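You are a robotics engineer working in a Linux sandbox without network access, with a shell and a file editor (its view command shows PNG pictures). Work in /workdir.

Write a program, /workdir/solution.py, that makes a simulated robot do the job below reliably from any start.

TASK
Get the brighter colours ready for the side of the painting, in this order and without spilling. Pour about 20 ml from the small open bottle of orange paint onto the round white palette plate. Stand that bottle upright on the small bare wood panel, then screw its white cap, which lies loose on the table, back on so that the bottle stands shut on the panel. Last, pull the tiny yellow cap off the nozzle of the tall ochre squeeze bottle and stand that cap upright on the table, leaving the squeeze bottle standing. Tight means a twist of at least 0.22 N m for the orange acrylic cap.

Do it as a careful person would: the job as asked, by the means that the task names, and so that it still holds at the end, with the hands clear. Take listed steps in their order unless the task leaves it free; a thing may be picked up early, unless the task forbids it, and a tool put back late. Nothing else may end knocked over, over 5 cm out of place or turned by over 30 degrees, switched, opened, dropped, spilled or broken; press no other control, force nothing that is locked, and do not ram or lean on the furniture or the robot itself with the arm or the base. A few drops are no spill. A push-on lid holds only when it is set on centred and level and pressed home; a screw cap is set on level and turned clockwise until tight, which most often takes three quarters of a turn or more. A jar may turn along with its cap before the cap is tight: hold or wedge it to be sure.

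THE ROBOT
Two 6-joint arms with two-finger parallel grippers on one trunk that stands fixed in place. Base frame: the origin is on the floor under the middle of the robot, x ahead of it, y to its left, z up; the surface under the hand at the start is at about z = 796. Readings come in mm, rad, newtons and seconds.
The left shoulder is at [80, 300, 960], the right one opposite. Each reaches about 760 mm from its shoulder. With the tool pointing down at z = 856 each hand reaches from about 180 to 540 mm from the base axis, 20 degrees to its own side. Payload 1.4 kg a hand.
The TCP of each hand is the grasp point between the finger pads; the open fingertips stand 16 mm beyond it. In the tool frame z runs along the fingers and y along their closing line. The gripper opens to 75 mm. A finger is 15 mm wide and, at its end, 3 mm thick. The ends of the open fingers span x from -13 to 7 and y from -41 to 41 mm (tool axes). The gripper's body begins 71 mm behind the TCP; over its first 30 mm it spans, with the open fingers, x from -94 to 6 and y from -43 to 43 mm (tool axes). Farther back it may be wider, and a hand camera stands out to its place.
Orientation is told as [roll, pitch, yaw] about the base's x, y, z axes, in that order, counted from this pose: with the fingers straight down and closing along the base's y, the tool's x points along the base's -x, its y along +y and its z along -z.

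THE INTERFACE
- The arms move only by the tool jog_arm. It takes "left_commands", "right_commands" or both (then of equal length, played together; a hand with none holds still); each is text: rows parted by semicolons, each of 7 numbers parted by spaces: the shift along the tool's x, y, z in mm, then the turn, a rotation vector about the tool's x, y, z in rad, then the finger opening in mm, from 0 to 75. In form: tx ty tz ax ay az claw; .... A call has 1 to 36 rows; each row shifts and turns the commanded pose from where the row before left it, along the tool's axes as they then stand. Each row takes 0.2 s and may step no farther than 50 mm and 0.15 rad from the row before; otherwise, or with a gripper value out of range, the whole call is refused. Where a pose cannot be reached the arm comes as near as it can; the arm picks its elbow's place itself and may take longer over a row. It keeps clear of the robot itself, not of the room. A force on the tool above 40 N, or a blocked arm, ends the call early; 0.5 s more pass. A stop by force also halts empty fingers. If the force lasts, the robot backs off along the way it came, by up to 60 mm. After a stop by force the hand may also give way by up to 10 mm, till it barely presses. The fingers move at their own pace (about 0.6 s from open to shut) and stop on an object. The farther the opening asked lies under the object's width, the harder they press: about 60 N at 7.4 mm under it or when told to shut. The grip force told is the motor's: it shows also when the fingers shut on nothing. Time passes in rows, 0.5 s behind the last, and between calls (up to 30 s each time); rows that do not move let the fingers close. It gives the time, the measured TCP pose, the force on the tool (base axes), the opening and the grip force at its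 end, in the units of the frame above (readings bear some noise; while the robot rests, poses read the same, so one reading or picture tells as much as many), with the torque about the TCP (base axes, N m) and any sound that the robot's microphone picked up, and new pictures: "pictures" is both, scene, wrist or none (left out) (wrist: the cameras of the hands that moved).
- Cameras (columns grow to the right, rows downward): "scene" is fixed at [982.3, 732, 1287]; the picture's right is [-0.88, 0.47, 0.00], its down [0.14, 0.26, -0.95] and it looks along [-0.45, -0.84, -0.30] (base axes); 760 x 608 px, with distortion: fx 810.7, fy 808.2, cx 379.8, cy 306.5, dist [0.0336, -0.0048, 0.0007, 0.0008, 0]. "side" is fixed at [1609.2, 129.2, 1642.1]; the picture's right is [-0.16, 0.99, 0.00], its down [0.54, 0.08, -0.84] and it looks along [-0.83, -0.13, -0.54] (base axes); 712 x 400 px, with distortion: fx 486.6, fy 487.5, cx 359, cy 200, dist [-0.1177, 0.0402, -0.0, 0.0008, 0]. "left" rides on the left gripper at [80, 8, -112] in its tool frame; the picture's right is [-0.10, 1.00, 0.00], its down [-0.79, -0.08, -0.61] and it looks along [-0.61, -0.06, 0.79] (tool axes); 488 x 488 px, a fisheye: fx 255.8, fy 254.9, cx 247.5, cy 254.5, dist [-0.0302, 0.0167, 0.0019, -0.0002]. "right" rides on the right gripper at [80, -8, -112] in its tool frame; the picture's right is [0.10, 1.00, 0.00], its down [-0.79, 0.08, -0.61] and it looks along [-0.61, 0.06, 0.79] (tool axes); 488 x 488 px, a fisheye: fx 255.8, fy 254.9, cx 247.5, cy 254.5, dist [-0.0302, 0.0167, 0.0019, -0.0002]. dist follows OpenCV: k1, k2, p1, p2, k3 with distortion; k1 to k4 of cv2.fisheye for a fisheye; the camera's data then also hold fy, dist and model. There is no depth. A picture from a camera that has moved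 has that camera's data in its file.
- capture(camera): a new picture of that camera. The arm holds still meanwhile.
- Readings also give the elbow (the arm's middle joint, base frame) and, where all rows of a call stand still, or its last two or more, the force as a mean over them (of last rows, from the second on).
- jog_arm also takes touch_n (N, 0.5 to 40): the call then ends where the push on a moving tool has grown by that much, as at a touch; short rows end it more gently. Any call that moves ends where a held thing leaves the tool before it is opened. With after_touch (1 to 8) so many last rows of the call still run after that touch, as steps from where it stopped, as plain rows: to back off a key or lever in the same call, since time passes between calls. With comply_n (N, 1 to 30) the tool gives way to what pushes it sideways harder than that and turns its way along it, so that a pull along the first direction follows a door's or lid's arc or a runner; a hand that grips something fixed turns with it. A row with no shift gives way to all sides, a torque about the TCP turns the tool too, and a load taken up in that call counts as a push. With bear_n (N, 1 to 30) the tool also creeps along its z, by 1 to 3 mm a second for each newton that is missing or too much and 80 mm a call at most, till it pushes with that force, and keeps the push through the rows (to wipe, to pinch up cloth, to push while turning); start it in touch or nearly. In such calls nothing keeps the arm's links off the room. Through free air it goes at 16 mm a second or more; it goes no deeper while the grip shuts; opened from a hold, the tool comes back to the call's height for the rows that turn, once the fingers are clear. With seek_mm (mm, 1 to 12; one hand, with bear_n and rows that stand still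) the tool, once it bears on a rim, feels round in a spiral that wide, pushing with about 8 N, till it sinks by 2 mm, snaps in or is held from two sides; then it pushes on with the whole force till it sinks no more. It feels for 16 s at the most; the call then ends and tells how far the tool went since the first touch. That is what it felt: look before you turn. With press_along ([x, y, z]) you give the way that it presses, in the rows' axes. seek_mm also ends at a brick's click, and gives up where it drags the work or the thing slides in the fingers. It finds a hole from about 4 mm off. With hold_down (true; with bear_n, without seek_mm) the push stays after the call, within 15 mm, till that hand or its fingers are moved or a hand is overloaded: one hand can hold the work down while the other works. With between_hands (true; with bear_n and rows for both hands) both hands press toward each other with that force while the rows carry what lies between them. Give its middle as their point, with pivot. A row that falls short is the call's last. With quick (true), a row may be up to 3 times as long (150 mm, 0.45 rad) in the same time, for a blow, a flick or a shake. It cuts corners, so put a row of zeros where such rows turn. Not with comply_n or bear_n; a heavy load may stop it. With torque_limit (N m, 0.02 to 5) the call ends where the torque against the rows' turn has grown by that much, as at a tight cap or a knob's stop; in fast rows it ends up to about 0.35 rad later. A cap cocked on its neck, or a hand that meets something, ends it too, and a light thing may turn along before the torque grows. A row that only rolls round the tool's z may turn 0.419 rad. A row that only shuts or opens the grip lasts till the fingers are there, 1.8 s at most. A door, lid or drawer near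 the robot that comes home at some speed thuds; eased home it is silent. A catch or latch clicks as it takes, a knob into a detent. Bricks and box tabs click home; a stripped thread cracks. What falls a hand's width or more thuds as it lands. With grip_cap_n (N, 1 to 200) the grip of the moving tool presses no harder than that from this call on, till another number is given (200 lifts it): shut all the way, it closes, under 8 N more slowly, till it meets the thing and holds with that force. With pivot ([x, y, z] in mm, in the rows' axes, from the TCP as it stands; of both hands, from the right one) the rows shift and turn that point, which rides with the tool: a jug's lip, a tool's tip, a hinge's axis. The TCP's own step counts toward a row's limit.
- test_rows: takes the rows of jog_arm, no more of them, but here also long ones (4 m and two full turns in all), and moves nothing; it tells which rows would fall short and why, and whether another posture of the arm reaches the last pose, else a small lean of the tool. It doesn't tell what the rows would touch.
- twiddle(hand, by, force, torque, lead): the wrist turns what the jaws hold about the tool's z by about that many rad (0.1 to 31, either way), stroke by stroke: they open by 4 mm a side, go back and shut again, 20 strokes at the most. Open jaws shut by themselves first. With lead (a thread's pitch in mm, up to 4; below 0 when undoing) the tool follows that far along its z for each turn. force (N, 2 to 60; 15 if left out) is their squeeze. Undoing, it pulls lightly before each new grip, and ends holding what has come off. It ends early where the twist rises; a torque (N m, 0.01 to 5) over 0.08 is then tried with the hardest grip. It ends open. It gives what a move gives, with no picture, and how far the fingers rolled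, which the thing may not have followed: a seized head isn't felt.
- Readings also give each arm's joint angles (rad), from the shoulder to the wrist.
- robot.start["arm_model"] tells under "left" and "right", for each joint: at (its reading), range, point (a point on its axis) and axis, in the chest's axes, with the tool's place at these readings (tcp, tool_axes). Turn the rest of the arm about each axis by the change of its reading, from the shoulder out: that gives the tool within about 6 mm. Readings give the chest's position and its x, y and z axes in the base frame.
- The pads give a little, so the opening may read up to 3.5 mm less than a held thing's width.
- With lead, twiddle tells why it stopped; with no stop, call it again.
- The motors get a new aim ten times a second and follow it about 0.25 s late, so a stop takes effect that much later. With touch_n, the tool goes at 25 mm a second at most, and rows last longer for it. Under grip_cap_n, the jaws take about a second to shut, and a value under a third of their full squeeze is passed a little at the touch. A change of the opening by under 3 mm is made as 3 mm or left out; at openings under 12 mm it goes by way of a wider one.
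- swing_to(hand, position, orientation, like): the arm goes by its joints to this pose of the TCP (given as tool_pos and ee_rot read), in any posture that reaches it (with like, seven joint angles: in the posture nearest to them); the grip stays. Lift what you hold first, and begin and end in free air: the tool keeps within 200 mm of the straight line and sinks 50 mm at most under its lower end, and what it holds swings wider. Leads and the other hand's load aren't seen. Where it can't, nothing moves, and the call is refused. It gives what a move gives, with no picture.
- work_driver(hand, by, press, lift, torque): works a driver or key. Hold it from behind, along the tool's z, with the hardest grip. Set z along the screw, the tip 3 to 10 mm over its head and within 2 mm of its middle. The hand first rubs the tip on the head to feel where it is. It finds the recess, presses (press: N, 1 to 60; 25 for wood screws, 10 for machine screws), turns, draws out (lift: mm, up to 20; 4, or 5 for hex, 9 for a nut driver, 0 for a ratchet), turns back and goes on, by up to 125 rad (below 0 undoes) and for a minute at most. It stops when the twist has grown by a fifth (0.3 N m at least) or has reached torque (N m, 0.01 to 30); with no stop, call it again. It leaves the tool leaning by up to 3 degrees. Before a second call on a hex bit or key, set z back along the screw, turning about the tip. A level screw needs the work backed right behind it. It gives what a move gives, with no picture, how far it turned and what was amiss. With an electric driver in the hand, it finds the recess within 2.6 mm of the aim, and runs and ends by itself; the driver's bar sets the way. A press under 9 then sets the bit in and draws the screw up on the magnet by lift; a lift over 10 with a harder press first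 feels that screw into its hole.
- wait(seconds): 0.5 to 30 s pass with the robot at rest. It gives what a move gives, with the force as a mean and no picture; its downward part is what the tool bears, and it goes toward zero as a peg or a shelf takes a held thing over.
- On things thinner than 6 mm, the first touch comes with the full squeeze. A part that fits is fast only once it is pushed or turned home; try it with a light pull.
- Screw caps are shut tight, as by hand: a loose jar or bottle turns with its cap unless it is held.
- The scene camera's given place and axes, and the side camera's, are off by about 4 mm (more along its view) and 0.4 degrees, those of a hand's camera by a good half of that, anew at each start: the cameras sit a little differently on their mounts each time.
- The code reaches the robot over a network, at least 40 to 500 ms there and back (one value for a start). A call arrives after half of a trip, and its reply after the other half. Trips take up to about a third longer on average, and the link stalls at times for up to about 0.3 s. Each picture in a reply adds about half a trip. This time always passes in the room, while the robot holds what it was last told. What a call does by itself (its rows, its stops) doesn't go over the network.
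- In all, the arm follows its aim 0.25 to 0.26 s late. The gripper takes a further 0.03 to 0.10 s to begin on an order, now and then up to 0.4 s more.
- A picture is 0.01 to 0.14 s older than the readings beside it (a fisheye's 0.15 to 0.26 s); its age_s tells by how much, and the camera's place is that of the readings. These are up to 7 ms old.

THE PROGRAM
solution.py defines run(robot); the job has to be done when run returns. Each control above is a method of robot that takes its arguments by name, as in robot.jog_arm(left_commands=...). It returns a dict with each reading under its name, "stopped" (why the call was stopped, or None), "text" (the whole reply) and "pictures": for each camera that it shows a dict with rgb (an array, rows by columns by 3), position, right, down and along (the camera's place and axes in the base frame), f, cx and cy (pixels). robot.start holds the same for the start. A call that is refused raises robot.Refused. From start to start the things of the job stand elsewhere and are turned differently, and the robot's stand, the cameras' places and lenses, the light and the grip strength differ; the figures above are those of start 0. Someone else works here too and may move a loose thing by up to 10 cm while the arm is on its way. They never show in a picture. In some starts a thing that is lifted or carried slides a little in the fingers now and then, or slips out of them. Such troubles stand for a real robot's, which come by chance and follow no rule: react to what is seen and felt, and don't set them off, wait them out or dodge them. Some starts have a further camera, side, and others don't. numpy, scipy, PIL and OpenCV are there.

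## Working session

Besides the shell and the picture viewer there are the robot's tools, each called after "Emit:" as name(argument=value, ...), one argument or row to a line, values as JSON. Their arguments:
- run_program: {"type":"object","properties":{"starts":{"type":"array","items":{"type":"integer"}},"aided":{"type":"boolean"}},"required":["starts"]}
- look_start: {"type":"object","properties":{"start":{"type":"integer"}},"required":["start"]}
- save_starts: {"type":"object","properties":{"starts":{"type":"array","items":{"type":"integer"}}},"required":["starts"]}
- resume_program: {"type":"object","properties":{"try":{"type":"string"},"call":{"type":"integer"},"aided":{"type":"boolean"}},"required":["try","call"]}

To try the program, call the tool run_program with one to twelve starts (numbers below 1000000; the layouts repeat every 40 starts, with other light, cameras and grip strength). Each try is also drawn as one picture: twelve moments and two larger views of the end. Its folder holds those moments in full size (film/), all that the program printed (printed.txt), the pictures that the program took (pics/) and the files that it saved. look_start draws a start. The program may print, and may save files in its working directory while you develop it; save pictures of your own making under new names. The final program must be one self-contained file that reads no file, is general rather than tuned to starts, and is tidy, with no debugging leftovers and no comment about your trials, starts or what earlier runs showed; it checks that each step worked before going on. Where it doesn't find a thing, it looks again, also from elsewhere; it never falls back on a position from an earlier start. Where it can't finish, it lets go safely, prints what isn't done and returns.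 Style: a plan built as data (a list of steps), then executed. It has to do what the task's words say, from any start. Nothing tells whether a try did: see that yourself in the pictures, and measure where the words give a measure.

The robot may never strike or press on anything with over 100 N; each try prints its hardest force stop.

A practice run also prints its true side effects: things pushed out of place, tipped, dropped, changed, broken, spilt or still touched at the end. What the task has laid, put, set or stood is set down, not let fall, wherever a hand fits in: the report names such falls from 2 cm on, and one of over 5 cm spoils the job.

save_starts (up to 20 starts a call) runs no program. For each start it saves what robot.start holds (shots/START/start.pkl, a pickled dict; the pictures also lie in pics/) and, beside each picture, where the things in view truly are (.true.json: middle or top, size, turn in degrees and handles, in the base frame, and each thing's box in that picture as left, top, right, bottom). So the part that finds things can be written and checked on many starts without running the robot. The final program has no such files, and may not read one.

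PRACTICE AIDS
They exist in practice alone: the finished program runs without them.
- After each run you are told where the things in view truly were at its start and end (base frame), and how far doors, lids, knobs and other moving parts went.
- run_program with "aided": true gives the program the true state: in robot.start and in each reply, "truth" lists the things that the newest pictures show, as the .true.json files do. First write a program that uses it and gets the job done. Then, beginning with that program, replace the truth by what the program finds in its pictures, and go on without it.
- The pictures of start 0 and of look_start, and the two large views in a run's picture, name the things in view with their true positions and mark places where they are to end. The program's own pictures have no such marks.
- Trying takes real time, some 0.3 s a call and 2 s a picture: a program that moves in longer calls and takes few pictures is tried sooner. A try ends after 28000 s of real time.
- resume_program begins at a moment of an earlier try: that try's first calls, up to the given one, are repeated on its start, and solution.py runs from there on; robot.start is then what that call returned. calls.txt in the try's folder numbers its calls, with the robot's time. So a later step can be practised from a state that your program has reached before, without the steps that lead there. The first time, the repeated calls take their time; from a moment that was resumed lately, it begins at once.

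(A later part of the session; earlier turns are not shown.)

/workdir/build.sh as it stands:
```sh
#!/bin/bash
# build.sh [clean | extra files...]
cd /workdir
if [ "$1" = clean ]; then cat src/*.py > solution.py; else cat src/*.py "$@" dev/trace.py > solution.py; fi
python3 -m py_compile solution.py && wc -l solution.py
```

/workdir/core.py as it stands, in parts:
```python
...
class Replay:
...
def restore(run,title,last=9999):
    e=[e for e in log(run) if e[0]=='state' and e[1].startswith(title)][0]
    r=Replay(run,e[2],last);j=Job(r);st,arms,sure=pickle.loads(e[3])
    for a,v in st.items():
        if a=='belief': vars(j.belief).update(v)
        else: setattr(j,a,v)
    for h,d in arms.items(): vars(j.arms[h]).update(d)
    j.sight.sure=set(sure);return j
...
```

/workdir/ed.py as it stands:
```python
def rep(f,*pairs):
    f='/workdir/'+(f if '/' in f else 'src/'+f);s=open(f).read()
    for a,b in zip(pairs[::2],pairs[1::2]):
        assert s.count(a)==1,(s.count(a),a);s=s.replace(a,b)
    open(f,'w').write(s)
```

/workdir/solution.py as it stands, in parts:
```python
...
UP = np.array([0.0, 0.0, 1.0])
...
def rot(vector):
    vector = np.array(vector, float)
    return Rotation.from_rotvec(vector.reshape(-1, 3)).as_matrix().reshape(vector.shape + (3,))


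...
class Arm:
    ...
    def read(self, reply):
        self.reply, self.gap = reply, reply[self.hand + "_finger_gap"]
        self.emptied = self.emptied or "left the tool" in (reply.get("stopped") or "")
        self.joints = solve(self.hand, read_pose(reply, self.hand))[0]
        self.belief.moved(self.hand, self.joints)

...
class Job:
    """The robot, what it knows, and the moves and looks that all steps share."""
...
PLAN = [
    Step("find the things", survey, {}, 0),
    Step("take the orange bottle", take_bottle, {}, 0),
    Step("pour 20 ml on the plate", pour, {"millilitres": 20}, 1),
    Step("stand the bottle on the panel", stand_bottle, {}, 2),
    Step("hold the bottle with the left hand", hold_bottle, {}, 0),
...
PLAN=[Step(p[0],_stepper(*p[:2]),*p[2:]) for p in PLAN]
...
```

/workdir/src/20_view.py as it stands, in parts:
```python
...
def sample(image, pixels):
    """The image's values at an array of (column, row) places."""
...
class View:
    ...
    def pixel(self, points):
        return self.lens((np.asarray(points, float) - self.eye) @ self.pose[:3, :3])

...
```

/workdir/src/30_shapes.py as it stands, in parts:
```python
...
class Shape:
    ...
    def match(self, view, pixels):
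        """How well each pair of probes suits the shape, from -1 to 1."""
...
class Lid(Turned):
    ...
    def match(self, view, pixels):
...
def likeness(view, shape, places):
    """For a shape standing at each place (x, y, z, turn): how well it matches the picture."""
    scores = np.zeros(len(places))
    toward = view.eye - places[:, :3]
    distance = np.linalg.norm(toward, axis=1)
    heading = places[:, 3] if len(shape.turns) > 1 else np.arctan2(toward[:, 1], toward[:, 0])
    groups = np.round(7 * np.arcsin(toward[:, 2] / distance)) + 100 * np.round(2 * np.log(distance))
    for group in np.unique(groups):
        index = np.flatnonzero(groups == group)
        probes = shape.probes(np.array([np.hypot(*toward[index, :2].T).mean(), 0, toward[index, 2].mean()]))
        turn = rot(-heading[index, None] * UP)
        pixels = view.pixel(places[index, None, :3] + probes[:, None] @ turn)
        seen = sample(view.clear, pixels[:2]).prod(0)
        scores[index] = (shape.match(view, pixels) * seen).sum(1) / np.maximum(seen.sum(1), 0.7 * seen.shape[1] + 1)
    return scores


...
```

Emit:
run_program(
  starts=[264,304,268,242,241,243,246,247,250,252,255,276],
)

```text
start 264: the program ran to its end; ended at 348 s after 220 calls; force stops 0; side effects: none; picture: runs/025_start264/film.png
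truly, at the start (base frame, mm): orange acrylic bottle middle [730.0, -95.0, 871.0], turned 59.0 degrees; palette plate middle [598.0, -500.0, 816.0], turned -180.0 degrees; bare wood panel middle [550.0, -218.0, 804.0], turned 13.0 degrees; yellow paint squeeze bottle middle [488.0, -355.0, 903.0], turned 180.0 degrees; orange acrylic cap middle [440.0, -200.0, 808.0], turned -180.0 degrees; paper towel roll middle [387.0, -391.0, 939.0], turned 180.0 degrees; roll's loose sheet middle [352.0, -388.0, 940.0], its own corners [[393.0, -432.0, 801.0], [362.0, -335.0, 800.0], [371.0, -327.0, 1076.0], [404.0, -426.0, 1078.0]], 7% lying open; nozzle cap middle [488.0, -355.0, 1005.0], turned 180.0 degrees; black flat brush middle [349.0, -522.0, 902.0], turned -3.0 degrees; wide wash brush middle [345.0, -545.0, 901.0], turned -10.0 degrees; water pail middle [402.0, -550.0, 856.0], turned 180.0 degrees; pail's wire loop middle [407.0, -645.0, 898.0], turned to -0.0 degrees (shut 0.0, open 85.0)
truly, at the end (base frame, mm): orange acrylic bottle middle [554.0, -194.0, 875.0], turned -7.0 degrees; palette plate middle [598.0, -500.0, 816.0], turned -180.0 degrees; bare wood panel middle [550.0, -218.0, 804.0], turned 13.0 degrees; yellow paint squeeze bottle middle [488.0, -355.0, 903.0], turned 180.0 degrees; orange acrylic cap middle [554.0, -194.0, 937.0], turned -36.0 degrees; nozzle cap middle [488.0, -355.0, 1005.0], turned 180.0 degrees; paper towel roll middle [387.0, -391.0, 939.0], turned 180.0 degrees; roll's loose sheet middle [352.0, -388.0, 940.0], its own corners [[393.0, -432.0, 801.0], [362.0, -335.0, 800.0], [371.0, -327.0, 1076.0], [404.0, -426.0, 1078.0]], 7% lying open; black flat brush middle [349.0, -522.0, 902.0], turned -3.0 degrees
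truly, parts that move: pail's wire loop turns from 0 (shut) to 85 (open) degrees: -0 at the start, -0 to -0 on the way, -0 at the end; teal spray bottle trigger turns from 0 (shut) to 18 (open) degrees: -0 at the start, -0 to -0 on the way, -0 at the end
About 19 ml of paint lie on the plate.
The white cap is tight: it stood a twist of 0.56 N m.
  (call 206) Could not pull the yellow cap off: there is no room to reach the tip.
  (call 208) Could not pull the yellow cap off: there is no room to reach the tip.
  (call 210) Could not pull the yellow cap off: there is no room to reach the tip.
  (call 212) Could not pull the yellow cap off: there is no room to reach the tip.
  (call 214) Could not pull the yellow cap off: there is no room to reach the tip.
  (call 216) Could not pull the yellow cap off: there is no room to reach the tip.
Not done: pull the yellow cap off; stand the yellow cap on the table; take the hands away.

start 304: the program ran to its end; ended at 438 s after 263 calls; force stops 0; side effects: none; picture: runs/025_start304/film.png
truly, at the start (base frame, mm): orange acrylic bottle middle [730.0, -95.0, 871.0], turned 59.0 degrees; palette plate middle [598.0, -500.0, 816.0], turned -180.0 degrees; bare wood panel middle [550.0, -218.0, 804.0], turned 13.0 degrees; yellow paint squeeze bottle middle [488.0, -355.0, 903.0], turned 180.0 degrees; orange acrylic cap middle [440.0, -200.0, 808.0], turned -180.0 degrees; paper towel roll middle [387.0, -391.0, 939.0], turned 180.0 degrees; roll's loose sheet middle [352.0, -389.0, 940.0], its own corners [[393.0, -432.0, 801.0], [362.0, -336.0, 800.0], [369.0, -326.0, 1076.0], [404.0, -426.0, 1078.0]], 7% lying open; nozzle cap middle [488.0, -355.0, 1005.0], turned 180.0 degrees; black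 flat brush middle [349.0, -522.0, 902.0], turned -3.0 degrees; wide wash brush middle [345.0, -545.0, 901.0], turned -10.0 degrees; water pail middle [402.0, -550.0, 856.0], turned 180.0 degrees; pail's wire loop middle [407.0, -645.0, 898.0], turned to -0.0 degrees (shut 0.0, open 85.0)
truly, at the end (base frame, mm): orange acrylic bottle middle [558.0, -195.0, 875.0], turned 5.0 degrees; palette plate middle [598.0, -500.0, 816.0], turned -180.0 degrees; bare wood panel middle [550.0, -218.0, 804.0], turned 13.0 degrees; yellow paint squeeze bottle middle [488.0, -354.0, 903.0], turned -179.0 degrees; orange acrylic cap middle [558.0, -195.0, 937.0], turned -75.0 degrees; nozzle cap middle [445.0, -201.0, 805.0], turned -133.0 degrees; paper towel roll middle [387.0, -391.0, 939.0], turned 180.0 degrees; roll's loose sheet middle [352.0, -389.0, 940.0], its own corners [[393.0, -432.0, 801.0], [362.0, -336.0, 800.0], [369.0, -326.0, 1076.0], [404.0, -426.0, 1078.0]], 7% lying open; black flat brush middle [349.0, -522.0, 902.0], turned -3.0 degrees
truly, parts that move: pail's wire loop turns from 0 (shut) to 85 (open) degrees: -0 at the start, -0 to -0 on the way, -0 at the end; teal spray bottle trigger turns from 0 (shut) to 18 (open) degrees: -0 at the start, -0 to -0 on the way, -0 at the end
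About 18 ml of paint lie on the plate.
The white cap is tight: it stood a twist of 0.70 N m.
All done.

start 268: the program ran to its end; ended at 353 s after 198 calls; force stops 0; side effects: none; picture: runs/025_start268/film.png
truly, at the start (base frame, mm): orange acrylic bottle middle [470.0, -20.0, 871.0], turned -90.0 degrees; palette plate middle [750.0, -152.0, 816.0], turned -90.0 degrees; bare wood panel middle [459.0, -217.0, 804.0], turned 91.0 degrees; yellow paint squeeze bottle middle [539.0, -337.0, 903.0], turned -84.0 degrees; orange acrylic cap middle [450.0, -310.0, 808.0], turned -90.0 degrees; green flat brush middle [402.0, 407.0, 810.0], turned 28.0 degrees; nozzle cap middle [539.0, -337.0, 1005.0], turned -84.0 degrees; taped painting middle [620.0, 208.0, 802.0], turned -92.0 degrees; paper towel roll middle [641.0, -363.0, 939.0], turned -90.0 degrees; roll's loose sheet middle [639.0, -398.0, 940.0], its own corners [[682.0, -357.0, 801.0], [586.0, -388.0, 800.0], [577.0, -379.0, 1076.0], [676.0, -346.0, 1078.0]], 7% lying open; black pencil middle [555.0, 538.0, 804.0], turned 4.0 degrees; red tube plug middle [496.0, 596.0, 810.0], turned 12.0 degrees; clear brush guard middle [567.0, 582.0, 806.0], turned 13.0 degrees; gesso jar lid middle [438.0, 638.0, 829.0], turned -90.0 degrees; gesso jar middle [438.0, 638.0, 816.0], turned -90.0 degrees; brown pointed brush middle [573.0, 614.0, 808.0], turned -168.0 degrees
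truly, at the end (base frame, mm): orange acrylic bottle middle [463.0, -218.0, 875.0], turned 153.0 degrees; palette plate middle [750.0, -152.0, 816.0], turned -90.0 degrees; bare wood panel middle [459.0, -217.0, 804.0], turned 91.0 degrees; yellow paint squeeze bottle middle [538.0, -337.0, 903.0], turned -84.0 degrees; orange acrylic cap middle [463.0, -218.0, 937.0], turned 62.0 degrees; green flat brush middle [402.0, 407.0, 810.0], turned 28.0 degrees; nozzle cap middle [440.0, -329.0, 805.0], turned -54.0 degrees; paper towel roll middle [641.0, -363.0, 939.0], turned -90.0 degrees; taped painting middle [620.0, 208.0, 802.0], turned -92.0 degrees; roll's loose sheet middle [639.0, -398.0, 940.0], its own corners [[682.0, -357.0, 801.0], [586.0, -388.0, 800.0], [577.0, -379.0, 1076.0], [676.0, -346.0, 1078.0]], 7% lying open; black pencil middle [555.0, 538.0, 804.0], turned 4.0 degrees; red tube plug middle [496.0, 596.0, 810.0], turned 12.0 degrees; clear brush guard middle [567.0, 582.0, 806.0], turned 13.0 degrees; gesso jar lid middle [438.0, 638.0, 829.0], turned -90.0 degrees; gesso jar middle [438.0, 638.0, 816.0], turned -90.0 degrees; brown pointed brush middle [573.0, 614.0, 808.0], turned -168.0 degrees
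truly, parts that move: pail's wire loop turns from 0 (shut) to 85 (open) degrees: -0 at the start, -0 to -0 on the way, -0 at the end; teal spray bottle trigger turns from 0 (shut) to 18 (open) degrees: -0 at the start, -0 to -0 on the way, -0 at the end
About 19 ml of paint lie on the plate.
The white cap is tight: it stood a twist of 0.74 N m.
All done.

start 242: the program ran to its end; ended at 301 s after 184 calls; force stops 0; side effects: none; picture: runs/025_start242/film.png
truly, at the start (base frame, mm): orange acrylic bottle middle [470.0, -70.0, 871.0], turned -90.0 degrees; palette plate middle [750.0, -202.0, 816.0], turned -90.0 degrees; bare wood panel middle [440.0, -235.0, 804.0], turned 0.0 degrees; yellow paint squeeze bottle middle [571.0, -282.0, 903.0], turned -3.0 degrees; green flat brush middle [402.0, 357.0, 810.0], turned 28.0 degrees; orange acrylic cap middle [450.0, -360.0, 808.0], turned -90.0 degrees; nozzle cap middle [571.0, -282.0, 1005.0], turned -3.0 degrees; black pencil middle [555.0, 488.0, 804.0], turned 4.0 degrees; red tube plug middle [496.0, 546.0, 810.0], turned 12.0 degrees; paper towel roll middle [641.0, -413.0, 939.0], turned -90.0 degrees; taped painting middle [620.0, 158.0, 802.0], turned -92.0 degrees; roll's loose sheet middle [639.0, -448.0, 940.0], its own corners [[682.0, -407.0, 801.0], [586.0, -438.0, 800.0], [577.0, -429.0, 1076.0], [676.0, -396.0, 1078.0]], 7% lying open; gesso jar lid middle [438.0, 588.0, 829.0], turned -90.0 degrees; clear brush guard middle [567.0, 532.0, 806.0], turned 13.0 degrees; gesso jar middle [438.0, 588.0, 816.0], turned -90.0 degrees; brown pointed brush middle [573.0, 564.0, 808.0], turned -168.0 degrees
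truly, at the end (base frame, mm): orange acrylic bottle middle [438.0, -226.0, 875.0], turned -112.0 degrees; palette plate middle [750.0, -202.0, 816.0], turned -90.0 degrees; bare wood panel middle [440.0, -235.0, 804.0], turned 0.0 degrees; yellow paint squeeze bottle middle [571.0, -282.0, 903.0], turned -3.0 degrees; orange acrylic cap middle [438.0, -226.0, 937.0], turned -3.0 degrees; green flat brush middle [402.0, 357.0, 810.0], turned 28.0 degrees; nozzle cap middle [450.0, -360.0, 805.0], turned 72.0 degrees; black pencil middle [555.0, 488.0, 804.0], turned 4.0 degrees; taped painting middle [620.0, 158.0, 802.0], turned -92.0 degrees; red tube plug middle [496.0, 546.0, 810.0], turned 12.0 degrees; paper towel roll middle [641.0, -413.0, 939.0], turned -90.0 degrees; gesso jar lid middle [438.0, 588.0, 829.0], turned -90.0 degrees; clear brush guard middle [567.0, 532.0, 806.0], turned 13.0 degrees; roll's loose sheet middle [639.0, -448.0, 940.0], its own corners [[682.0, -407.0, 801.0], [586.0, -438.0, 800.0], [577.0, -429.0, 1076.0], [676.0, -396.0, 1078.0]], 7% lying open; gesso jar middle [438.0, 588.0, 816.0], turned -90.0 degrees; brown pointed brush middle [573.0, 564.0, 808.0], turned -168.0 degrees
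truly, parts that move: pail's wire loop turns from 0 (shut) to 85 (open) degrees: -0 at the start, -0 to -0 on the way, -0 at the end
About 20 ml of paint lie on the plate.
The white cap is tight: it stood a twist of 0.61 N m.
All done.

start 241: the program ran to its end; ended at 301 s after 183 calls; force stops 0; side effects: none; picture: runs/025_start241/film.png
truly, at the start (base frame, mm): orange acrylic bottle middle [470.0, -20.0, 871.0], turned -90.0 degrees; palette plate middle [750.0, -152.0, 816.0], turned -90.0 degrees; bare wood panel middle [465.0, -189.0, 804.0], turned -162.0 degrees; yellow paint squeeze bottle middle [605.0, -262.0, 903.0], turned -90.0 degrees; orange acrylic cap middle [450.0, -310.0, 808.0], turned -90.0 degrees; green flat brush middle [402.0, 407.0, 810.0], turned 28.0 degrees; nozzle cap middle [605.0, -262.0, 1005.0], turned -90.0 degrees; taped painting middle [620.0, 208.0, 802.0], turned -92.0 degrees; paper towel roll middle [641.0, -363.0, 939.0], turned -90.0 degrees; roll's loose sheet middle [639.0, -398.0, 940.0], its own corners [[682.0, -357.0, 801.0], [586.0, -388.0, 800.0], [577.0, -379.0, 1076.0], [676.0, -346.0, 1078.0]], 7% lying open; black pencil middle [555.0, 538.0, 804.0], turned 4.0 degrees; red tube plug middle [496.0, 596.0, 810.0], turned 12.0 degrees; clear brush guard middle [567.0, 582.0, 806.0], turned 13.0 degrees; gesso jar lid middle [438.0, 638.0, 829.0], turned -90.0 degrees; gesso jar middle [438.0, 638.0, 816.0], turned -90.0 degrees; brown pointed brush middle [573.0, 614.0, 808.0], turned -168.0 degrees
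truly, at the end (base frame, mm): orange acrylic bottle middle [470.0, -189.0, 875.0], turned 153.0 degrees; palette plate middle [750.0, -152.0, 816.0], turned -90.0 degrees; bare wood panel middle [466.0, -188.0, 804.0], turned -162.0 degrees; yellow paint squeeze bottle middle [604.0, -262.0, 903.0], turned -89.0 degrees; orange acrylic cap middle [470.0, -189.0, 937.0], turned -1.0 degrees; green flat brush middle [402.0, 407.0, 810.0], turned 28.0 degrees; nozzle cap middle [449.0, -311.0, 805.0], turned 17.0 degrees; taped painting middle [620.0, 208.0, 802.0], turned -92.0 degrees; paper towel roll middle [641.0, -363.0, 939.0], turned -90.0 degrees; roll's loose sheet middle [639.0, -398.0, 940.0], its own corners [[682.0, -357.0, 801.0], [586.0, -388.0, 800.0], [577.0, -379.0, 1076.0], [676.0, -346.0, 1078.0]], 7% lying open; black pencil middle [555.0, 538.0, 804.0], turned 4.0 degrees; clear brush guard middle [567.0, 582.0, 806.0], turned 13.0 degrees; brown pointed brush middle [573.0, 614.0, 808.0], turned -168.0 degrees; clear brush tube middle [571.0, 613.0, 810.0], turned 12.0 degrees; pink eraser middle [525.0, 654.0, 806.0], turned -76.0 degrees; black flat brush middle [772.0, -401.0, 902.0], turned 87.0 degrees
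truly, parts that move: pail's wire loop turns from 0 (shut) to 85 (open) degrees: -0 at the start, -0 to -0 on the way, -0 at the end; teal spray bottle trigger turns from 0 (shut) to 18 (open) degrees: -0 at the start, -0 to -0 on the way, -0 at the end
About 19 ml of paint lie on the plate.
The white cap is tight: it stood a twist of 0.58 N m.
All done.

start 243: the program ran to its end; ended at 387 s after 258 calls; force stops 0; side effects: none; picture: runs/025_start243/film.png
truly, at the start (base frame, mm): orange acrylic bottle middle [470.0, -70.0, 871.0], turned -90.0 degrees; palette plate middle [750.0, -202.0, 816.0], turned -90.0 degrees; bare wood panel middle [440.0, -235.0, 804.0], turned 0.0 degrees; yellow paint squeeze bottle middle [531.0, -369.0, 903.0], turned 118.0 degrees; green flat brush middle [402.0, 357.0, 810.0], turned 28.0 degrees; orange acrylic cap middle [450.0, -360.0, 808.0], turned -90.0 degrees; nozzle cap middle [531.0, -369.0, 1005.0], turned 118.0 degrees; black pencil middle [555.0, 488.0, 804.0], turned 4.0 degrees; paper towel roll middle [641.0, -413.0, 939.0], turned -90.0 degrees; red tube plug middle [496.0, 546.0, 810.0], turned 12.0 degrees; taped painting middle [620.0, 158.0, 802.0], turned -92.0 degrees; roll's loose sheet middle [639.0, -448.0, 940.0], its own corners [[682.0, -407.0, 801.0], [586.0, -438.0, 800.0], [577.0, -429.0, 1076.0], [676.0, -396.0, 1078.0]], 7% lying open; gesso jar lid middle [438.0, 588.0, 829.0], turned -90.0 degrees; clear brush guard middle [567.0, 532.0, 806.0], turned 13.0 degrees; gesso jar middle [438.0, 588.0, 816.0], turned -90.0 degrees; brown pointed brush middle [573.0, 564.0, 808.0], turned -168.0 degrees
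truly, at the end (base frame, mm): orange acrylic bottle middle [441.0, -234.0, 875.0], turned -116.0 degrees; palette plate middle [750.0, -202.0, 816.0], turned -90.0 degrees; bare wood panel middle [440.0, -234.0, 804.0], turned 0.0 degrees; yellow paint squeeze bottle middle [530.0, -369.0, 903.0], turned 118.0 degrees; orange acrylic cap middle [441.0, -234.0, 937.0], turned 81.0 degrees; green flat brush middle [402.0, 357.0, 810.0], turned 28.0 degrees; black pencil middle [555.0, 488.0, 804.0], turned 4.0 degrees; nozzle cap middle [455.0, -362.0, 805.0], turned 133.0 degrees; taped painting middle [620.0, 158.0, 802.0], turned -92.0 degrees; paper towel roll middle [641.0, -413.0, 939.0], turned -90.0 degrees; clear brush guard middle [567.0, 532.0, 806.0], turned 13.0 degrees; roll's loose sheet middle [639.0, -448.0, 940.0], its own corners [[682.0, -407.0, 801.0], [586.0, -438.0, 800.0], [577.0, -429.0, 1076.0], [676.0, -396.0, 1078.0]], 7% lying open; brown pointed brush middle [573.0, 564.0, 808.0], turned -168.0 degrees; clear brush tube middle [571.0, 563.0, 810.0], turned 12.0 degrees; pink eraser middle [525.0, 604.0, 806.0], turned -76.0 degrees; black flat brush middle [772.0, -451.0, 902.0], turned 87.0 degrees
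truly, parts that move: pail's wire loop turns from 0 (shut) to 85 (open) degrees: -0 at the start, -0 to -0 on the way, -0 at the end
  (call 20) Could not take the orange bottle: the right arm was stopped: stopped in row 6 (right hand): the held thing left the tool; the commanded pose is now the measured one.
About 19 ml of paint lie on the plate.
The white cap is tight: it stood a twist of 0.60 N m.
All done.

start 246: the program ran to its end; ended at 320 s after 199 calls; force stops 0; side effects: none; picture: runs/025_start246/film.png
truly, at the start (base frame, mm): orange acrylic bottle middle [335.0, -144.0, 871.0], turned -25.0 degrees; palette plate middle [750.0, -252.0, 816.0], turned -90.0 degrees; bare wood panel middle [426.0, -292.0, 804.0], turned -90.0 degrees; yellow paint squeeze bottle middle [570.0, -361.0, 903.0], turned -74.0 degrees; green flat brush middle [402.0, 307.0, 810.0], turned 28.0 degrees; orange acrylic cap middle [450.0, -410.0, 808.0], turned -90.0 degrees; nozzle cap middle [570.0, -361.0, 1005.0], turned -74.0 degrees; black pencil middle [555.0, 438.0, 804.0], turned 4.0 degrees; red tube plug middle [496.0, 496.0, 810.0], turned 12.0 degrees; gesso jar lid middle [438.0, 538.0, 829.0], turned -90.0 degrees; gesso jar middle [438.0, 538.0, 816.0], turned -90.0 degrees; clear brush guard middle [567.0, 482.0, 806.0], turned 13.0 degrees; brown pointed brush middle [573.0, 514.0, 808.0], turned -168.0 degrees; clear brush tube middle [571.0, 513.0, 810.0], turned 12.0 degrees; paper towel roll middle [641.0, -463.0, 939.0], turned -90.0 degrees; pink eraser middle [525.0, 554.0, 806.0], turned -76.0 degrees
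truly, at the end (base frame, mm): orange acrylic bottle middle [407.0, -275.0, 875.0], turned -156.0 degrees; palette plate middle [750.0, -252.0, 816.0], turned -90.0 degrees; bare wood panel middle [426.0, -292.0, 804.0], turned -90.0 degrees; yellow paint squeeze bottle middle [570.0, -361.0, 903.0], turned -74.0 degrees; orange acrylic cap middle [407.0, -275.0, 937.0], turned 23.0 degrees; green flat brush middle [402.0, 307.0, 810.0], turned 28.0 degrees; black pencil middle [555.0, 438.0, 804.0], turned 4.0 degrees; red tube plug middle [496.0, 496.0, 810.0], turned 12.0 degrees; gesso jar lid middle [438.0, 538.0, 829.0], turned -90.0 degrees; gesso jar middle [438.0, 538.0, 816.0], turned -90.0 degrees; clear brush guard middle [567.0, 482.0, 806.0], turned 13.0 degrees; nozzle cap middle [453.0, -410.0, 805.0], turned -13.0 degrees; brown pointed brush middle [573.0, 514.0, 808.0], turned -168.0 degrees; clear brush tube middle [571.0, 513.0, 810.0], turned 12.0 degrees; pink eraser middle [525.0, 554.0, 806.0], turned -76.0 degrees; paper towel roll middle [641.0, -463.0, 939.0], turned -90.0 degrees
truly, parts that move: pail's wire loop turns from 0 (shut) to 85 (open) degrees: -0 at the start, -0 to -0 on the way, -0 at the end
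About 19 ml of paint lie on the plate.
The white cap is tight: it stood a twist of 0.69 N m.
All done.

start 247: the program ran to its end; ended at 371 s after 245 calls; force stops 0; side effects: none; picture: runs/025_start247/film.png
truly, at the start (base frame, mm): orange acrylic bottle middle [470.0, -20.0, 871.0], turned -90.0 degrees; palette plate middle [750.0, -152.0, 816.0], turned -90.0 degrees; bare wood panel middle [440.0, -185.0, 804.0], turned 0.0 degrees; yellow paint squeeze bottle middle [578.0, -268.0, 903.0], turned -1.0 degrees; orange acrylic cap middle [450.0, -310.0, 808.0], turned -90.0 degrees; green flat brush middle [402.0, 407.0, 810.0], turned 28.0 degrees; nozzle cap middle [578.0, -268.0, 1005.0], turned -1.0 degrees; taped painting middle [620.0, 208.0, 802.0], turned -92.0 degrees; paper towel roll middle [641.0, -363.0, 939.0], turned -90.0 degrees; roll's loose sheet middle [639.0, -398.0, 940.0], its own corners [[682.0, -357.0, 801.0], [586.0, -388.0, 800.0], [577.0, -379.0, 1076.0], [676.0, -346.0, 1078.0]], 7% lying open; black pencil middle [555.0, 538.0, 804.0], turned 4.0 degrees; red tube plug middle [496.0, 596.0, 810.0], turned 12.0 degrees; clear brush guard middle [567.0, 582.0, 806.0], turned 13.0 degrees; gesso jar lid middle [438.0, 638.0, 829.0], turned -90.0 degrees; gesso jar middle [438.0, 638.0, 816.0], turned -90.0 degrees; brown pointed brush middle [573.0, 614.0, 808.0], turned -168.0 degrees
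truly, at the end (base frame, mm): orange acrylic bottle middle [439.0, -180.0, 875.0], turned -104.0 degrees; palette plate middle [750.0, -152.0, 816.0], turned -90.0 degrees; bare wood panel middle [441.0, -185.0, 804.0], turned 0.0 degrees; yellow paint squeeze bottle middle [578.0, -268.0, 903.0], turned -1.0 degrees; orange acrylic cap middle [439.0, -180.0, 937.0], turned 26.0 degrees; green flat brush middle [402.0, 407.0, 810.0], turned 28.0 degrees; taped painting middle [620.0, 208.0, 802.0], turned -92.0 degrees; nozzle cap middle [449.0, -313.0, 805.0], turned 65.0 degrees; paper towel roll middle [641.0, -363.0, 939.0], turned -90.0 degrees; roll's loose sheet middle [639.0, -398.0, 940.0], its own corners [[682.0, -357.0, 801.0], [586.0, -388.0, 800.0], [577.0, -379.0, 1076.0], [676.0, -346.0, 1078.0]], 7% lying open; black pencil middle [555.0, 538.0, 804.0], turned 4.0 degrees; red tube plug middle [496.0, 596.0, 810.0], turned 12.0 degrees; clear brush guard middle [567.0, 582.0, 806.0], turned 13.0 degrees; gesso jar lid middle [438.0, 638.0, 829.0], turned -90.0 degrees; gesso jar middle [438.0, 638.0, 816.0], turned -90.0 degrees; brown pointed brush middle [573.0, 614.0, 808.0], turned -168.0 degrees
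truly, parts that move: pail's wire loop turns from 0 (shut) to 85 (open) degrees: -0 at the start, -0 to -0 on the way, -0 at the end; teal spray bottle trigger turns from 0 (shut) to 18 (open) degrees: -0 at the start, -0 to -0 on the way, -0 at the end
About 19 ml of paint lie on the plate.
The white cap is tight: it stood a twist of 0.69 N m.
All done.

start 250: the program did not end by itself; ended at 0 s after 0 calls; force stops 0; side effects: none; picture: runs/025_start250/film.png
truly, at the start (base frame, mm): orange acrylic bottle middle [397.0, -66.0, 871.0], turned -170.0 degrees; palette plate middle [800.0, -202.0, 816.0], turned -90.0 degrees; bare wood panel middle [490.0, -235.0, 804.0], turned 0.0 degrees; yellow paint squeeze bottle middle [607.0, -270.0, 903.0], turned -105.0 degrees; green flat brush middle [452.0, 357.0, 810.0], turned 28.0 degrees; orange acrylic cap middle [500.0, -360.0, 808.0], turned -90.0 degrees; nozzle cap middle [607.0, -270.0, 1005.0], turned -105.0 degrees; black pencil middle [605.0, 488.0, 804.0], turned 4.0 degrees; red tube plug middle [546.0, 546.0, 810.0], turned 12.0 degrees; gesso jar lid middle [488.0, 588.0, 829.0], turned -90.0 degrees; gesso jar middle [488.0, 588.0, 816.0], turned -90.0 degrees; paper towel roll middle [691.0, -413.0, 939.0], turned -90.0 degrees; taped painting middle [670.0, 158.0, 802.0], turned -92.0 degrees; clear brush guard middle [617.0, 532.0, 806.0], turned 13.0 degrees; roll's loose sheet middle [689.0, -448.0, 940.0], its own corners [[732.0, -407.0, 801.0], [636.0, -438.0, 800.0], [627.0, -429.0, 1076.0], [726.0, -396.0, 1078.0]], 7% lying open; brown pointed brush middle [623.0, 564.0, 808.0], turned -168.0 degrees
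truly, at the end (base frame, mm): orange acrylic bottle middle [397.0, -66.0, 871.0], turned -170.0 degrees; palette plate middle [800.0, -202.0, 816.0], turned -90.0 degrees; bare wood panel middle [490.0, -235.0, 804.0], turned 0.0 degrees; yellow paint squeeze bottle middle [607.0, -270.0, 903.0], turned -105.0 degrees; green flat brush middle [452.0, 357.0, 810.0], turned 28.0 degrees; orange acrylic cap middle [500.0, -360.0, 808.0], turned -90.0 degrees; nozzle cap middle [607.0, -270.0, 1005.0], turned -105.0 degrees; black pencil middle [605.0, 488.0, 804.0], turned 4.0 degrees; red tube plug middle [546.0, 546.0, 810.0], turned 12.0 degrees; gesso jar lid middle [488.0, 588.0, 829.0], turned -90.0 degrees; gesso jar middle [488.0, 588.0, 816.0], turned -90.0 degrees; paper towel roll middle [691.0, -413.0, 939.0], turned -90.0 degrees; taped painting middle [670.0, 158.0, 802.0], turned -92.0 degrees; clear brush guard middle [617.0, 532.0, 806.0], turned 13.0 degrees; roll's loose sheet middle [689.0, -448.0, 940.0], its own corners [[732.0, -407.0, 801.0], [636.0, -438.0, 800.0], [627.0, -429.0, 1076.0], [726.0, -396.0, 1078.0]], 7% lying open; brown pointed brush middle [623.0, 564.0, 808.0], turned -168.0 degrees

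start 252: the program ran to its end; ended at 302 s after 191 calls; force stops 0; side effects: none; picture: runs/025_start252/film.png
truly, at the start (base frame, mm): orange acrylic bottle middle [520.0, -20.0, 871.0], turned -90.0 degrees; palette plate middle [800.0, -152.0, 816.0], turned -90.0 degrees; bare wood panel middle [480.0, -185.0, 804.0], turned 169.0 degrees; yellow paint squeeze bottle middle [634.0, -222.0, 903.0], turned -175.0 degrees; orange acrylic cap middle [500.0, -310.0, 808.0], turned -90.0 degrees; green flat brush middle [452.0, 407.0, 810.0], turned 28.0 degrees; nozzle cap middle [634.0, -222.0, 1005.0], turned -175.0 degrees; taped painting middle [670.0, 208.0, 802.0], turned -92.0 degrees; paper towel roll middle [691.0, -363.0, 939.0], turned -90.0 degrees; roll's loose sheet middle [689.0, -398.0, 940.0], its own corners [[732.0, -357.0, 801.0], [636.0, -388.0, 800.0], [627.0, -379.0, 1076.0], [726.0, -346.0, 1078.0]], 7% lying open; black pencil middle [605.0, 538.0, 804.0], turned 4.0 degrees; red tube plug middle [546.0, 596.0, 810.0], turned 12.0 degrees; gesso jar lid middle [488.0, 638.0, 829.0], turned -90.0 degrees; gesso jar middle [488.0, 638.0, 816.0], turned -90.0 degrees; clear brush guard middle [617.0, 582.0, 806.0], turned 13.0 degrees; brown pointed brush middle [623.0, 614.0, 808.0], turned -168.0 degrees
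truly, at the end (base frame, mm): orange acrylic bottle middle [485.0, -183.0, 875.0], turned -94.0 degrees; palette plate middle [800.0, -152.0, 816.0], turned -90.0 degrees; bare wood panel middle [481.0, -185.0, 804.0], turned 169.0 degrees; yellow paint squeeze bottle middle [633.0, -222.0, 903.0], turned -175.0 degrees; orange acrylic cap middle [485.0, -183.0, 937.0], turned 3.0 degrees; green flat brush middle [452.0, 407.0, 810.0], turned 28.0 degrees; nozzle cap middle [501.0, -314.0, 805.0], turned -121.0 degrees; paper towel roll middle [691.0, -363.0, 939.0], turned -90.0 degrees; taped painting middle [670.0, 208.0, 802.0], turned -92.0 degrees; roll's loose sheet middle [689.0, -398.0, 940.0], its own corners [[732.0, -357.0, 801.0], [636.0, -388.0, 800.0], [627.0, -379.0, 1076.0], [726.0, -346.0, 1078.0]], 7% lying open; black pencil middle [605.0, 538.0, 804.0], turned 4.0 degrees; red tube plug middle [546.0, 596.0, 810.0], turned 12.0 degrees; clear brush guard middle [617.0, 582.0, 806.0], turned 13.0 degrees; brown pointed brush middle [623.0, 614.0, 808.0], turned -168.0 degrees; clear brush tube middle [621.0, 613.0, 810.0], turned 12.0 degrees; pink eraser middle [575.0, 654.0, 806.0], turned -76.0 degrees
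truly, parts that move: pail's wire loop turns from 0 (shut) to 85 (open) degrees: -0 at the start, -0 to -0 on the way, -0 at the end
About 21 ml of paint lie on the plate.
The white cap is tight: it stood a twist of 0.62 N m.
All done.

start 255: the program ran to its end; ended at 374 s after 208 calls; force stops 0; side effects: none; picture: runs/025_start255/film.png
truly, at the start (base frame, mm): orange acrylic bottle middle [401.0, -27.0, 871.0], turned 109.0 degrees; palette plate middle [800.0, -202.0, 816.0], turned -90.0 degrees; bare wood panel middle [524.0, -226.0, 804.0], turned -178.0 degrees; yellow paint squeeze bottle middle [586.0, -398.0, 903.0], turned -97.0 degrees; green flat brush middle [452.0, 357.0, 810.0], turned 28.0 degrees; orange acrylic cap middle [500.0, -360.0, 808.0], turned -90.0 degrees; nozzle cap middle [586.0, -398.0, 1005.0], turned -97.0 degrees; black pencil middle [605.0, 488.0, 804.0], turned 4.0 degrees; red tube plug middle [546.0, 546.0, 810.0], turned 12.0 degrees; gesso jar lid middle [488.0, 588.0, 829.0], turned -90.0 degrees; gesso jar middle [488.0, 588.0, 816.0], turned -90.0 degrees; taped painting middle [670.0, 158.0, 802.0], turned -92.0 degrees; paper towel roll middle [691.0, -413.0, 939.0], turned -90.0 degrees; clear brush guard middle [617.0, 532.0, 806.0], turned 13.0 degrees; roll's loose sheet middle [689.0, -448.0, 940.0], its own corners [[732.0, -407.0, 801.0], [636.0, -438.0, 800.0], [627.0, -429.0, 1076.0], [726.0, -396.0, 1078.0]], 7% lying open; brown pointed brush middle [623.0, 564.0, 808.0], turned -168.0 degrees
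truly, at the end (base frame, mm): orange acrylic bottle middle [514.0, -209.0, 875.0], turned -11.0 degrees; palette plate middle [800.0, -202.0, 816.0], turned -90.0 degrees; bare wood panel middle [525.0, -226.0, 804.0], turned -178.0 degrees; yellow paint squeeze bottle middle [586.0, -398.0, 903.0], turned -96.0 degrees; green flat brush middle [452.0, 357.0, 810.0], turned 28.0 degrees; orange acrylic cap middle [514.0, -209.0, 937.0], turned 93.0 degrees; nozzle cap middle [505.0, -363.0, 805.0], turned -104.0 degrees; black pencil middle [605.0, 488.0, 804.0], turned 4.0 degrees; red tube plug middle [546.0, 546.0, 810.0], turned 12.0 degrees; gesso jar lid middle [488.0, 588.0, 829.0], turned -90.0 degrees; gesso jar middle [488.0, 588.0, 816.0], turned -90.0 degrees; taped painting middle [670.0, 158.0, 802.0], turned -92.0 degrees; paper towel roll middle [691.0, -413.0, 939.0], turned -90.0 degrees; clear brush guard middle [617.0, 532.0, 806.0], turned 13.0 degrees; roll's loose sheet middle [689.0, -448.0, 940.0], its own corners [[732.0, -407.0, 801.0], [636.0, -438.0, 800.0], [627.0, -429.0, 1076.0], [726.0, -396.0, 1078.0]], 7% lying open; brown pointed brush middle [623.0, 564.0, 808.0], turned -168.0 degrees
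truly, parts that move: pail's wire loop turns from 0 (shut) to 85 (open) degrees: -0 at the start, -0 to -0 on the way, -0 at the end
About 20 ml of paint lie on the plate.
The white cap is tight: it stood a twist of 0.62 N m.
All done.

start 276: the program ran to its end; ended at 370 s after 243 calls; force stops 0; side effects: none; picture: runs/025_start276/film.png
truly, at the start (base frame, mm): orange acrylic bottle middle [520.0, -20.0, 871.0], turned -90.0 degrees; palette plate middle [800.0, -152.0, 816.0], turned -90.0 degrees; bare wood panel middle [570.0, -176.0, 804.0], turned 98.0 degrees; yellow paint squeeze bottle middle [587.0, -344.0, 903.0], turned 13.0 degrees; orange acrylic cap middle [500.0, -310.0, 808.0], turned -90.0 degrees; green flat brush middle [452.0, 407.0, 810.0], turned 28.0 degrees; nozzle cap middle [587.0, -344.0, 1005.0], turned 13.0 degrees; taped painting middle [670.0, 208.0, 802.0], turned -92.0 degrees; paper towel roll middle [691.0, -363.0, 939.0], turned -90.0 degrees; roll's loose sheet middle [689.0, -398.0, 940.0], its own corners [[732.0, -357.0, 801.0], [636.0, -388.0, 800.0], [627.0, -379.0, 1076.0], [726.0, -346.0, 1078.0]], 7% lying open; black pencil middle [605.0, 538.0, 804.0], turned 4.0 degrees; red tube plug middle [546.0, 596.0, 810.0], turned 12.0 degrees; gesso jar lid middle [488.0, 638.0, 829.0], turned -90.0 degrees; gesso jar middle [488.0, 638.0, 816.0], turned -90.0 degrees; clear brush guard middle [617.0, 582.0, 806.0], turned 13.0 degrees; brown pointed brush middle [623.0, 614.0, 808.0], turned -168.0 degrees
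truly, at the end (base frame, mm): orange acrylic bottle middle [553.0, -163.0, 875.0], turned -126.0 degrees; palette plate middle [800.0, -152.0, 816.0], turned -90.0 degrees; bare wood panel middle [570.0, -176.0, 804.0], turned 98.0 degrees; yellow paint squeeze bottle middle [587.0, -345.0, 903.0], turned 13.0 degrees; green flat brush middle [452.0, 407.0, 810.0], turned 28.0 degrees; orange acrylic cap middle [553.0, -163.0, 937.0], turned 67.0 degrees; nozzle cap middle [505.0, -312.0, 805.0], turned 4.0 degrees; taped painting middle [670.0, 208.0, 802.0], turned -92.0 degrees; paper towel roll middle [691.0, -363.0, 939.0], turned -90.0 degrees; black pencil middle [605.0, 538.0, 804.0], turned 4.0 degrees; roll's loose sheet middle [689.0, -398.0, 940.0], its own corners [[732.0, -357.0, 801.0], [636.0, -388.0, 800.0], [627.0, -379.0, 1076.0], [726.0, -346.0, 1078.0]], 7% lying open; red tube plug middle [546.0, 596.0, 810.0], turned 12.0 degrees; gesso jar lid middle [488.0, 638.0, 829.0], turned -90.0 degrees; gesso jar middle [488.0, 638.0, 816.0], turned -90.0 degrees; clear brush guard middle [617.0, 582.0, 806.0], turned 13.0 degrees; brown pointed brush middle [623.0, 614.0, 808.0], turned -168.0 degrees
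truly, parts that move: pail's wire loop turns from 0 (shut) to 85 (open) degrees: -0 at the start, -0 to -0 on the way, -0 at the end
About 20 ml of paint lie on the plate.
The white cap is tight: it stood a twist of 0.63 N m.
All done.
```

```bash
cd /workdir; ls -la runs/025_start250 runs/025_start247 runs/025_start252| cut -c20-; cat runs/025_start250/printed.txt | tail -20; cat runs/025_start250/calls.txt | head; cat runs/025_start250/trace.txt | tail; python3 sm.py 025
```

```text
t agent     4096 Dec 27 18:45 .
t agent     4096 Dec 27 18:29 ..
t agent     4721 Jan  1  1970 calls.txt
t agent     4096 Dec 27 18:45 film
t agent  1289587 Jan  1  1970 film.png
t agent 40730336 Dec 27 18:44 log.pkl
t agent    12288 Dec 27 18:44 pics
t agent      103 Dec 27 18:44 printed.txt
t agent    91210 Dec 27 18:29 solution.py
t agent    44882 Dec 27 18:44 trace.txt



t agent   4096 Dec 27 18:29 .
t agent   4096 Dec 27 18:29 ..
t agent   4096 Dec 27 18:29 film
t agent 723106 Jan  1  1970 film.png
t agent   4096 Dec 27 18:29 pics
t agent      0 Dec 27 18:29 printed.txt
t agent  91210 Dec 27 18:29 solution.py



t agent     4096 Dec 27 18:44 .
t agent     4096 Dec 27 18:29 ..
t agent     3643 Jan  1  1970 calls.txt
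t agent     4096 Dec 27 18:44 film
t agent  1310694 Jan  1  1970 film.png
t agent 36493771 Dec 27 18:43 log.pkl
t agent    12288 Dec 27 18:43 pics
t agent      103 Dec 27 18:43 printed.txt
t agent    91210 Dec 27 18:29 solution.py
t agent    36177 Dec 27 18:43 trace.txt
start241 sv4 | tb6 | po23 N:pla [4.1 8.2 12.8 16.2 18.8 @84.6] | sb7 N:pan | hb8 | tc5 | seat6 taps0 | scr33 str6 Mz[0.1,0.1,0.1,0.1,-0.2,0.4,0.7] | lg3 | pt10 | st9 | w2
start242 sv4 | tb6 | po20 R:pla N:pla [0.7 4.2 7.0 10.8 14.3 17.7 19.5 @81.0] | sb7 N:pan | hb5 | tc5 | seat6 taps0 | scr42 str6 Mz[-0.1,0.4,0.5,0.6,0.5,0.4,0.7] | lg3 | pt9 | st9 | w2
start243 sv4 | tb7 P:bot STOP FAILED | tb6 | po23 N:pla [1.4 5.4 9.3 12.8 16.2 19.1 @85.9] | sb7 N:pan | hb9 | tc15 | seat41 taps7 | scr38 str6 Mz[0.1,-0.0,0.4,0.4,0.4,0.6,0.7] | lg3 | pt11 | st9 | w2
start246 sv4 | tb7 | po23 N:pla [1.9 4.7 8.6 12.9 16.3 18.9 @83.9] | sb7 N:pan | hb11 | tc10 | seat9 taps0 | scr38 str6 Mz[0.1,0.1,0.1,-0.0,0.4,0.6,0.8] | lg3 | pt6 | st9 | w2
start247 sv4 | tb5 | po22 N:pla [0.6 2.8 5.4 8.5 12.2 16.0 19.5 @80.9] | sb8 R:pan N:pan,pan P:pan,bot | hb9 | tc6 | seat51 taps8 | scr40 str6 Mz[0.1,0.3,0.3,-0.1,0.4,0.6,0.8] | lg3 | pt6 | st9 | w2
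start252 sv4 | tb5 | po21 [1.1 3.1 5.3 8.2 11.7 15.2 18.4 20.7 @82.4] | sb7 N:pan | hb8 | tc9 | seat7 taps0 | scr39 str6 Mz[0.1,-0.0,0.3,0.4,0.4,0.4,0.7] | lg3 | pt8 | st9 | w2
start255 sv4 R:pan,pan | tb5 | po25 N:pla [0.6 2.8 5.5 9.0 13.4 17.3 20.5 @86.8] | sb7 N:pan | hb6 | tc5 | seat16 taps1 | scr49 str8 Mz[0.4,0.4,0.4,0.4,0.6,0.6,0.7] | lg3 | pt7 N:squ | st9 | w2
start264 sv4 | tb5 | po22 N:pla [2.1 4.9 8.7 12.7 16.6 19.3 @83.2] | sb7 N:pan | hb6 | tc9 | seat16 taps1 | scr72 str11 Mz[0.1,0.1,0.1,0.4,0.0,0.4,0.6] | lg3 N:bot | pt0 N:squ FAILED | pt0 N:squ FAILED | pt0 N:squ FAILED | pt0 N:squ FAILED | pt0 N:squ FAILED | pt2 N:squ FAILED
start268 sv4 | tb5 | po24 N:pla [2.8 6.9 11.2 15.5 18.8 @84.5] | sb7 N:pan | hb7 | tc5 | seat16 taps1 | scr30 str5 Mz[0.1,0.1,0.1,-0.1,0.5,0.6,0.8] | lg3 | pt14 | st10 | w2
start276 sv4 | tb5 | po24 [0.5 2.5 4.9 7.6 11.0 14.6 17.9 19.5 @87.0] | sb8 N:pan | hb5 | tc7 | seat10 taps0 | scr73 str13 Mz[0.1,0.1,0.3,0.4,0.0,0.5,0.7] | lg3 | pt15 N:squ | st9 | w2
start304 sv4 R:bot,bot | tb5 | po21 N:pla [1.6 4.5 8.1 12.0 15.8 18.4 @82.6] | sb7 N:pan | hb5 | tc6 | seat20 taps3 | scr67 str11 Mz[0.1,0.4,0.4,0.0,0.4,0.6,0.8] | lg3 N:bot | pt30 N:squ | st9 | w2cat: runs/025_start250/calls.txt: No such file or directory
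cat: runs/025_start250/trace.txt: No such file or directory
```

Emit:
save_starts(
  starts=[250],
)

```text
shots/250: start.pkl, pics/000_scene.true.json, pics/000_right.true.json, pics/000_left.true.json, pics/000_side.true.json
```

```bash
cd /workdir; free -m; cat /sys/fs/cgroup/memory.max /sys/fs/cgroup/memory.peak /sys/fs/cgroup/memory.events 2>/dev/null; dmesg 2>/dev/null | tail -3; df -h /workdir | tail -1
```

```text
               total        used        free      shared  buff/cache   available
Mem:            3984         374        3138          13         701        3609
Swap:              0           0           0
/dev/vda        252G  7.4G   74G  10% /
```

```bash
cd /workdir; cat > t49.py <<'E'
import resource,pickle,time,faulthandler,sys
faulthandler.enable()
G={};exec(open('runs/025_start250/solution.py').read(),G)
def rss(): return resource.getrusage(resource.RUSAGE_SELF).ru_maxrss//1024
print('import',rss())
class Stop(BaseException):pass
class R:
    Refused=KeyError
    start=pickle.load(open('shots/250/start.pkl','rb'))
    def jog_arm(s,**k): raise Stop()
t=time.time()
try: G['_run'](R())
except Stop: print('reached first call',rss(),'MB',time.time()-t)
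E
python3 t49.py; dmesg | tail -5; ls /tmp | head -20; ps aux --sort=-rss | head -5 | cut -c1-200
```

```text
import 92
reached first call 1025 MB 3.324150323867798
bash_jobs.1000
bash_tool_6c51e523-fd23-4b2f-a4d0-bf962b12bd3c
fk
USER       PID %CPU %MEM    VSZ   RSS TTY      STAT START   TIME COMMAND
root         1  0.3  0.3  66096 14060 ?        S<Ll 04:57   3:04 /process_api --firecracker-init --addr 0.0.0.0:2024 --max-ws-buffer-size 32768 --block-local-connections --log-vsock-port 5002 --contro
agent     8381  0.0  0.1   7112  4204 ?        R    18:46   0:00 ps aux --sort=-rss
agent      446  0.0  0.0   6024  3512 ?        Ss   04:57   0:00 bash /dev/fd/3bash: dmesg: command not found
```

```bash
cd /workdir; sed -n 1,59p src/20_view.py | sed -n '1,58p'; cat > e1.py <<'E'
from ed import rep
rep('30_shapes.py','''        index = np.flatnonzero(groups == group)
        probes = shape.probes(np.array([np.hypot(*toward[index, :2].T).mean(), 0, toward[index, 2].mean()]))
        turn = rot(-heading[index, None] * UP)
        pixels = view.pixel(places[index, None, :3] + probes[:, None] @ turn)
        seen = sample(view.clear, pixels[:2]).prod(0)
        scores[index] = (shape.match(view, pixels) * seen).sum(1) / np.maximum(seen.sum(1), 0.7 * seen.shape[1] + 1)
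''','''        members = np.flatnonzero(groups == group)
        probes = shape.probes(np.array([np.hypot(*toward[members, :2].T).mean(), 0, toward[members, 2].mean()]))
        for index in np.array_split(members, len(members) // 500 + 1):
            pixels = view.pixel(places[index, None, :3] + probes[:, None] @ rot(-heading[index, None] * UP))
            seen = sample(view.clear, pixels[:2]).prod(0)
            counts = np.maximum(seen.sum(1), 0.7 * seen.shape[1] + 1)
            scores[index] = (shape.match(view, pixels) * seen).sum(1) / counts
''')
E
python3 e1.py; ./build.sh; sed -i "s#runs/025_start250/solution.py#solution.py#" t49.py; python3 t49.py; cat > t50.py <<'E'
"peak memory by step, on replay"
from core import *
import tracemalloc
R=sys.argv[1]
for st in PLAN:
    j=restore(R,st.title) if st.title!='find the things' else Job(Replay(R,0,40))
    tracemalloc.start();t=time.time()
    try: st.action(j,**st.arguments)
    except (Stop,Failed) as e: pass
    print(st.title,tracemalloc.get_traced_memory()[1]>>20,'MB %.1fs'%(time.time()-t));tracemalloc.stop()
E
python3 t50.py 025_start252
```

```text
# ---------------------------------------------------------------- pictures

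def sample(image, pixels):
    """The image's values at an array of (column, row) places."""
    flat = pixels.reshape(-1, 2).astype(np.float32)
    padded = np.vstack([flat, np.zeros((1024 - len(flat) % 1024, 2), np.float32)])
    values = cv2.remap(image, padded.reshape(-1, 1024, 2), None, cv2.INTER_LINEAR,
                       borderMode=cv2.BORDER_REPLICATE)
    return values.reshape((-1,) + image.shape[2:])[:len(flat)].reshape(
        pixels.shape[:-1] + image.shape[2:])


def white_gain(rgb):
    """Channel gains that make the picture's commonest pale colour neutral."""
    colours = cv2.blur(rgb, (5, 5)).reshape(-1, 3)[::7].astype(float) + 1
    logs = np.log(colours[(colours.min(1) > 60) & (colours.max(1) < 245)])
    logs -= logs.mean(1, keepdims=True)
    cast = np.zeros(3)
    for width in (0.15, 0.08, 0.06):
        near = logs[np.abs(logs - cast).max(1) < width]
        if len(near):
            cast = np.median(near, 0)
    return np.exp(-cast).astype(np.float32)


class View:
    """One picture, with its lens, its camera's pose and maps of the colours that matter."""

    def __init__(self, name, picture):
        self.name, self.rgb = name, picture["rgb"]
        left, _, right = np.linalg.svd(
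            np.column_stack([picture[axis] for axis in ("right", "down", "along")]))
        self.told = self.pose = pose(picture["position"], left @ right)
        self.focal = np.array([picture["f"], picture.get("fy", picture["f"])])
        self.centre = np.array([picture["cx"], picture["cy"]])
        self.dist = np.array(picture.get("dist", np.zeros(5)), float)
        self.fisheye = picture.get("model") == "fisheye"

        self.image = self.rgb.astype(np.float32) * white_gain(self.rgb)
        smooth = cv2.GaussianBlur(self.image, (0, 0), 0.8)
        hue, sat, value = cv2.split(cv2.cvtColor(smooth / 255, cv2.COLOR_RGB2HSV))
        hue, lit = np.where(hue > 300, hue - 360, hue), ramp(value, 0.06, 0.12)
        self.logs = np.log(smooth + 10)
        self.like = {
            "orange": band(hue, -2, 5, 22, 28) * ramp(sat, 0.3, 0.45) * lit,
            "ochre": band(hue, 37, 41, 56, 64) * ramp(sat, 0.2, 0.28) * lit,
            "wood": band(hue, 18, 24, 38, 42) * band(sat, 0.15, 0.23, 0.55, 0.7) * lit,
            "blue": band(hue, 195, 205, 235, 250) * ramp(sat, 0.3, 0.45),
            "white": ramp(sat, 0.26, 0.18) * ramp(value, 0.2, 0.35),
        }

        self.clear = np.zeros(self.rgb.shape[:2], np.float32)
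        self.clear[3:-3, 3:-3] = 1
        if self.fisheye:
            rows, columns = np.indices(self.clear.shape)
            self.clear *= np.hypot(columns - self.centre[0], rows - self.centre[1]) < 1.04 * self.focal[0]
1892 solution.py
import 92
reached first call 268 MB 2.457505226135254
find the things 154 MB 8.4s
take the orange bottle 36 MB 1.2s
About 21 ml of paint lie on the plate.
pour 20 ml on the plate 36 MB 3.5s
stand the bottle on the panel 66 MB 2.4s
hold the bottle with the left hand 99 MB 2.2s
take the white cap 51 MB 1.9s
set the white cap on the neck 64 MB 2.1s
The white cap is tight: it stood a twist of 0.62 N m.
screw the white cap tight 27 MB 1.6s
let go of the bottle 36 MB 0.4s
pull the yellow cap off 39 MB 1.7s
stand the yellow cap on the table 65 MB 1.3s
take the hands away 36 MB 0.3s
```

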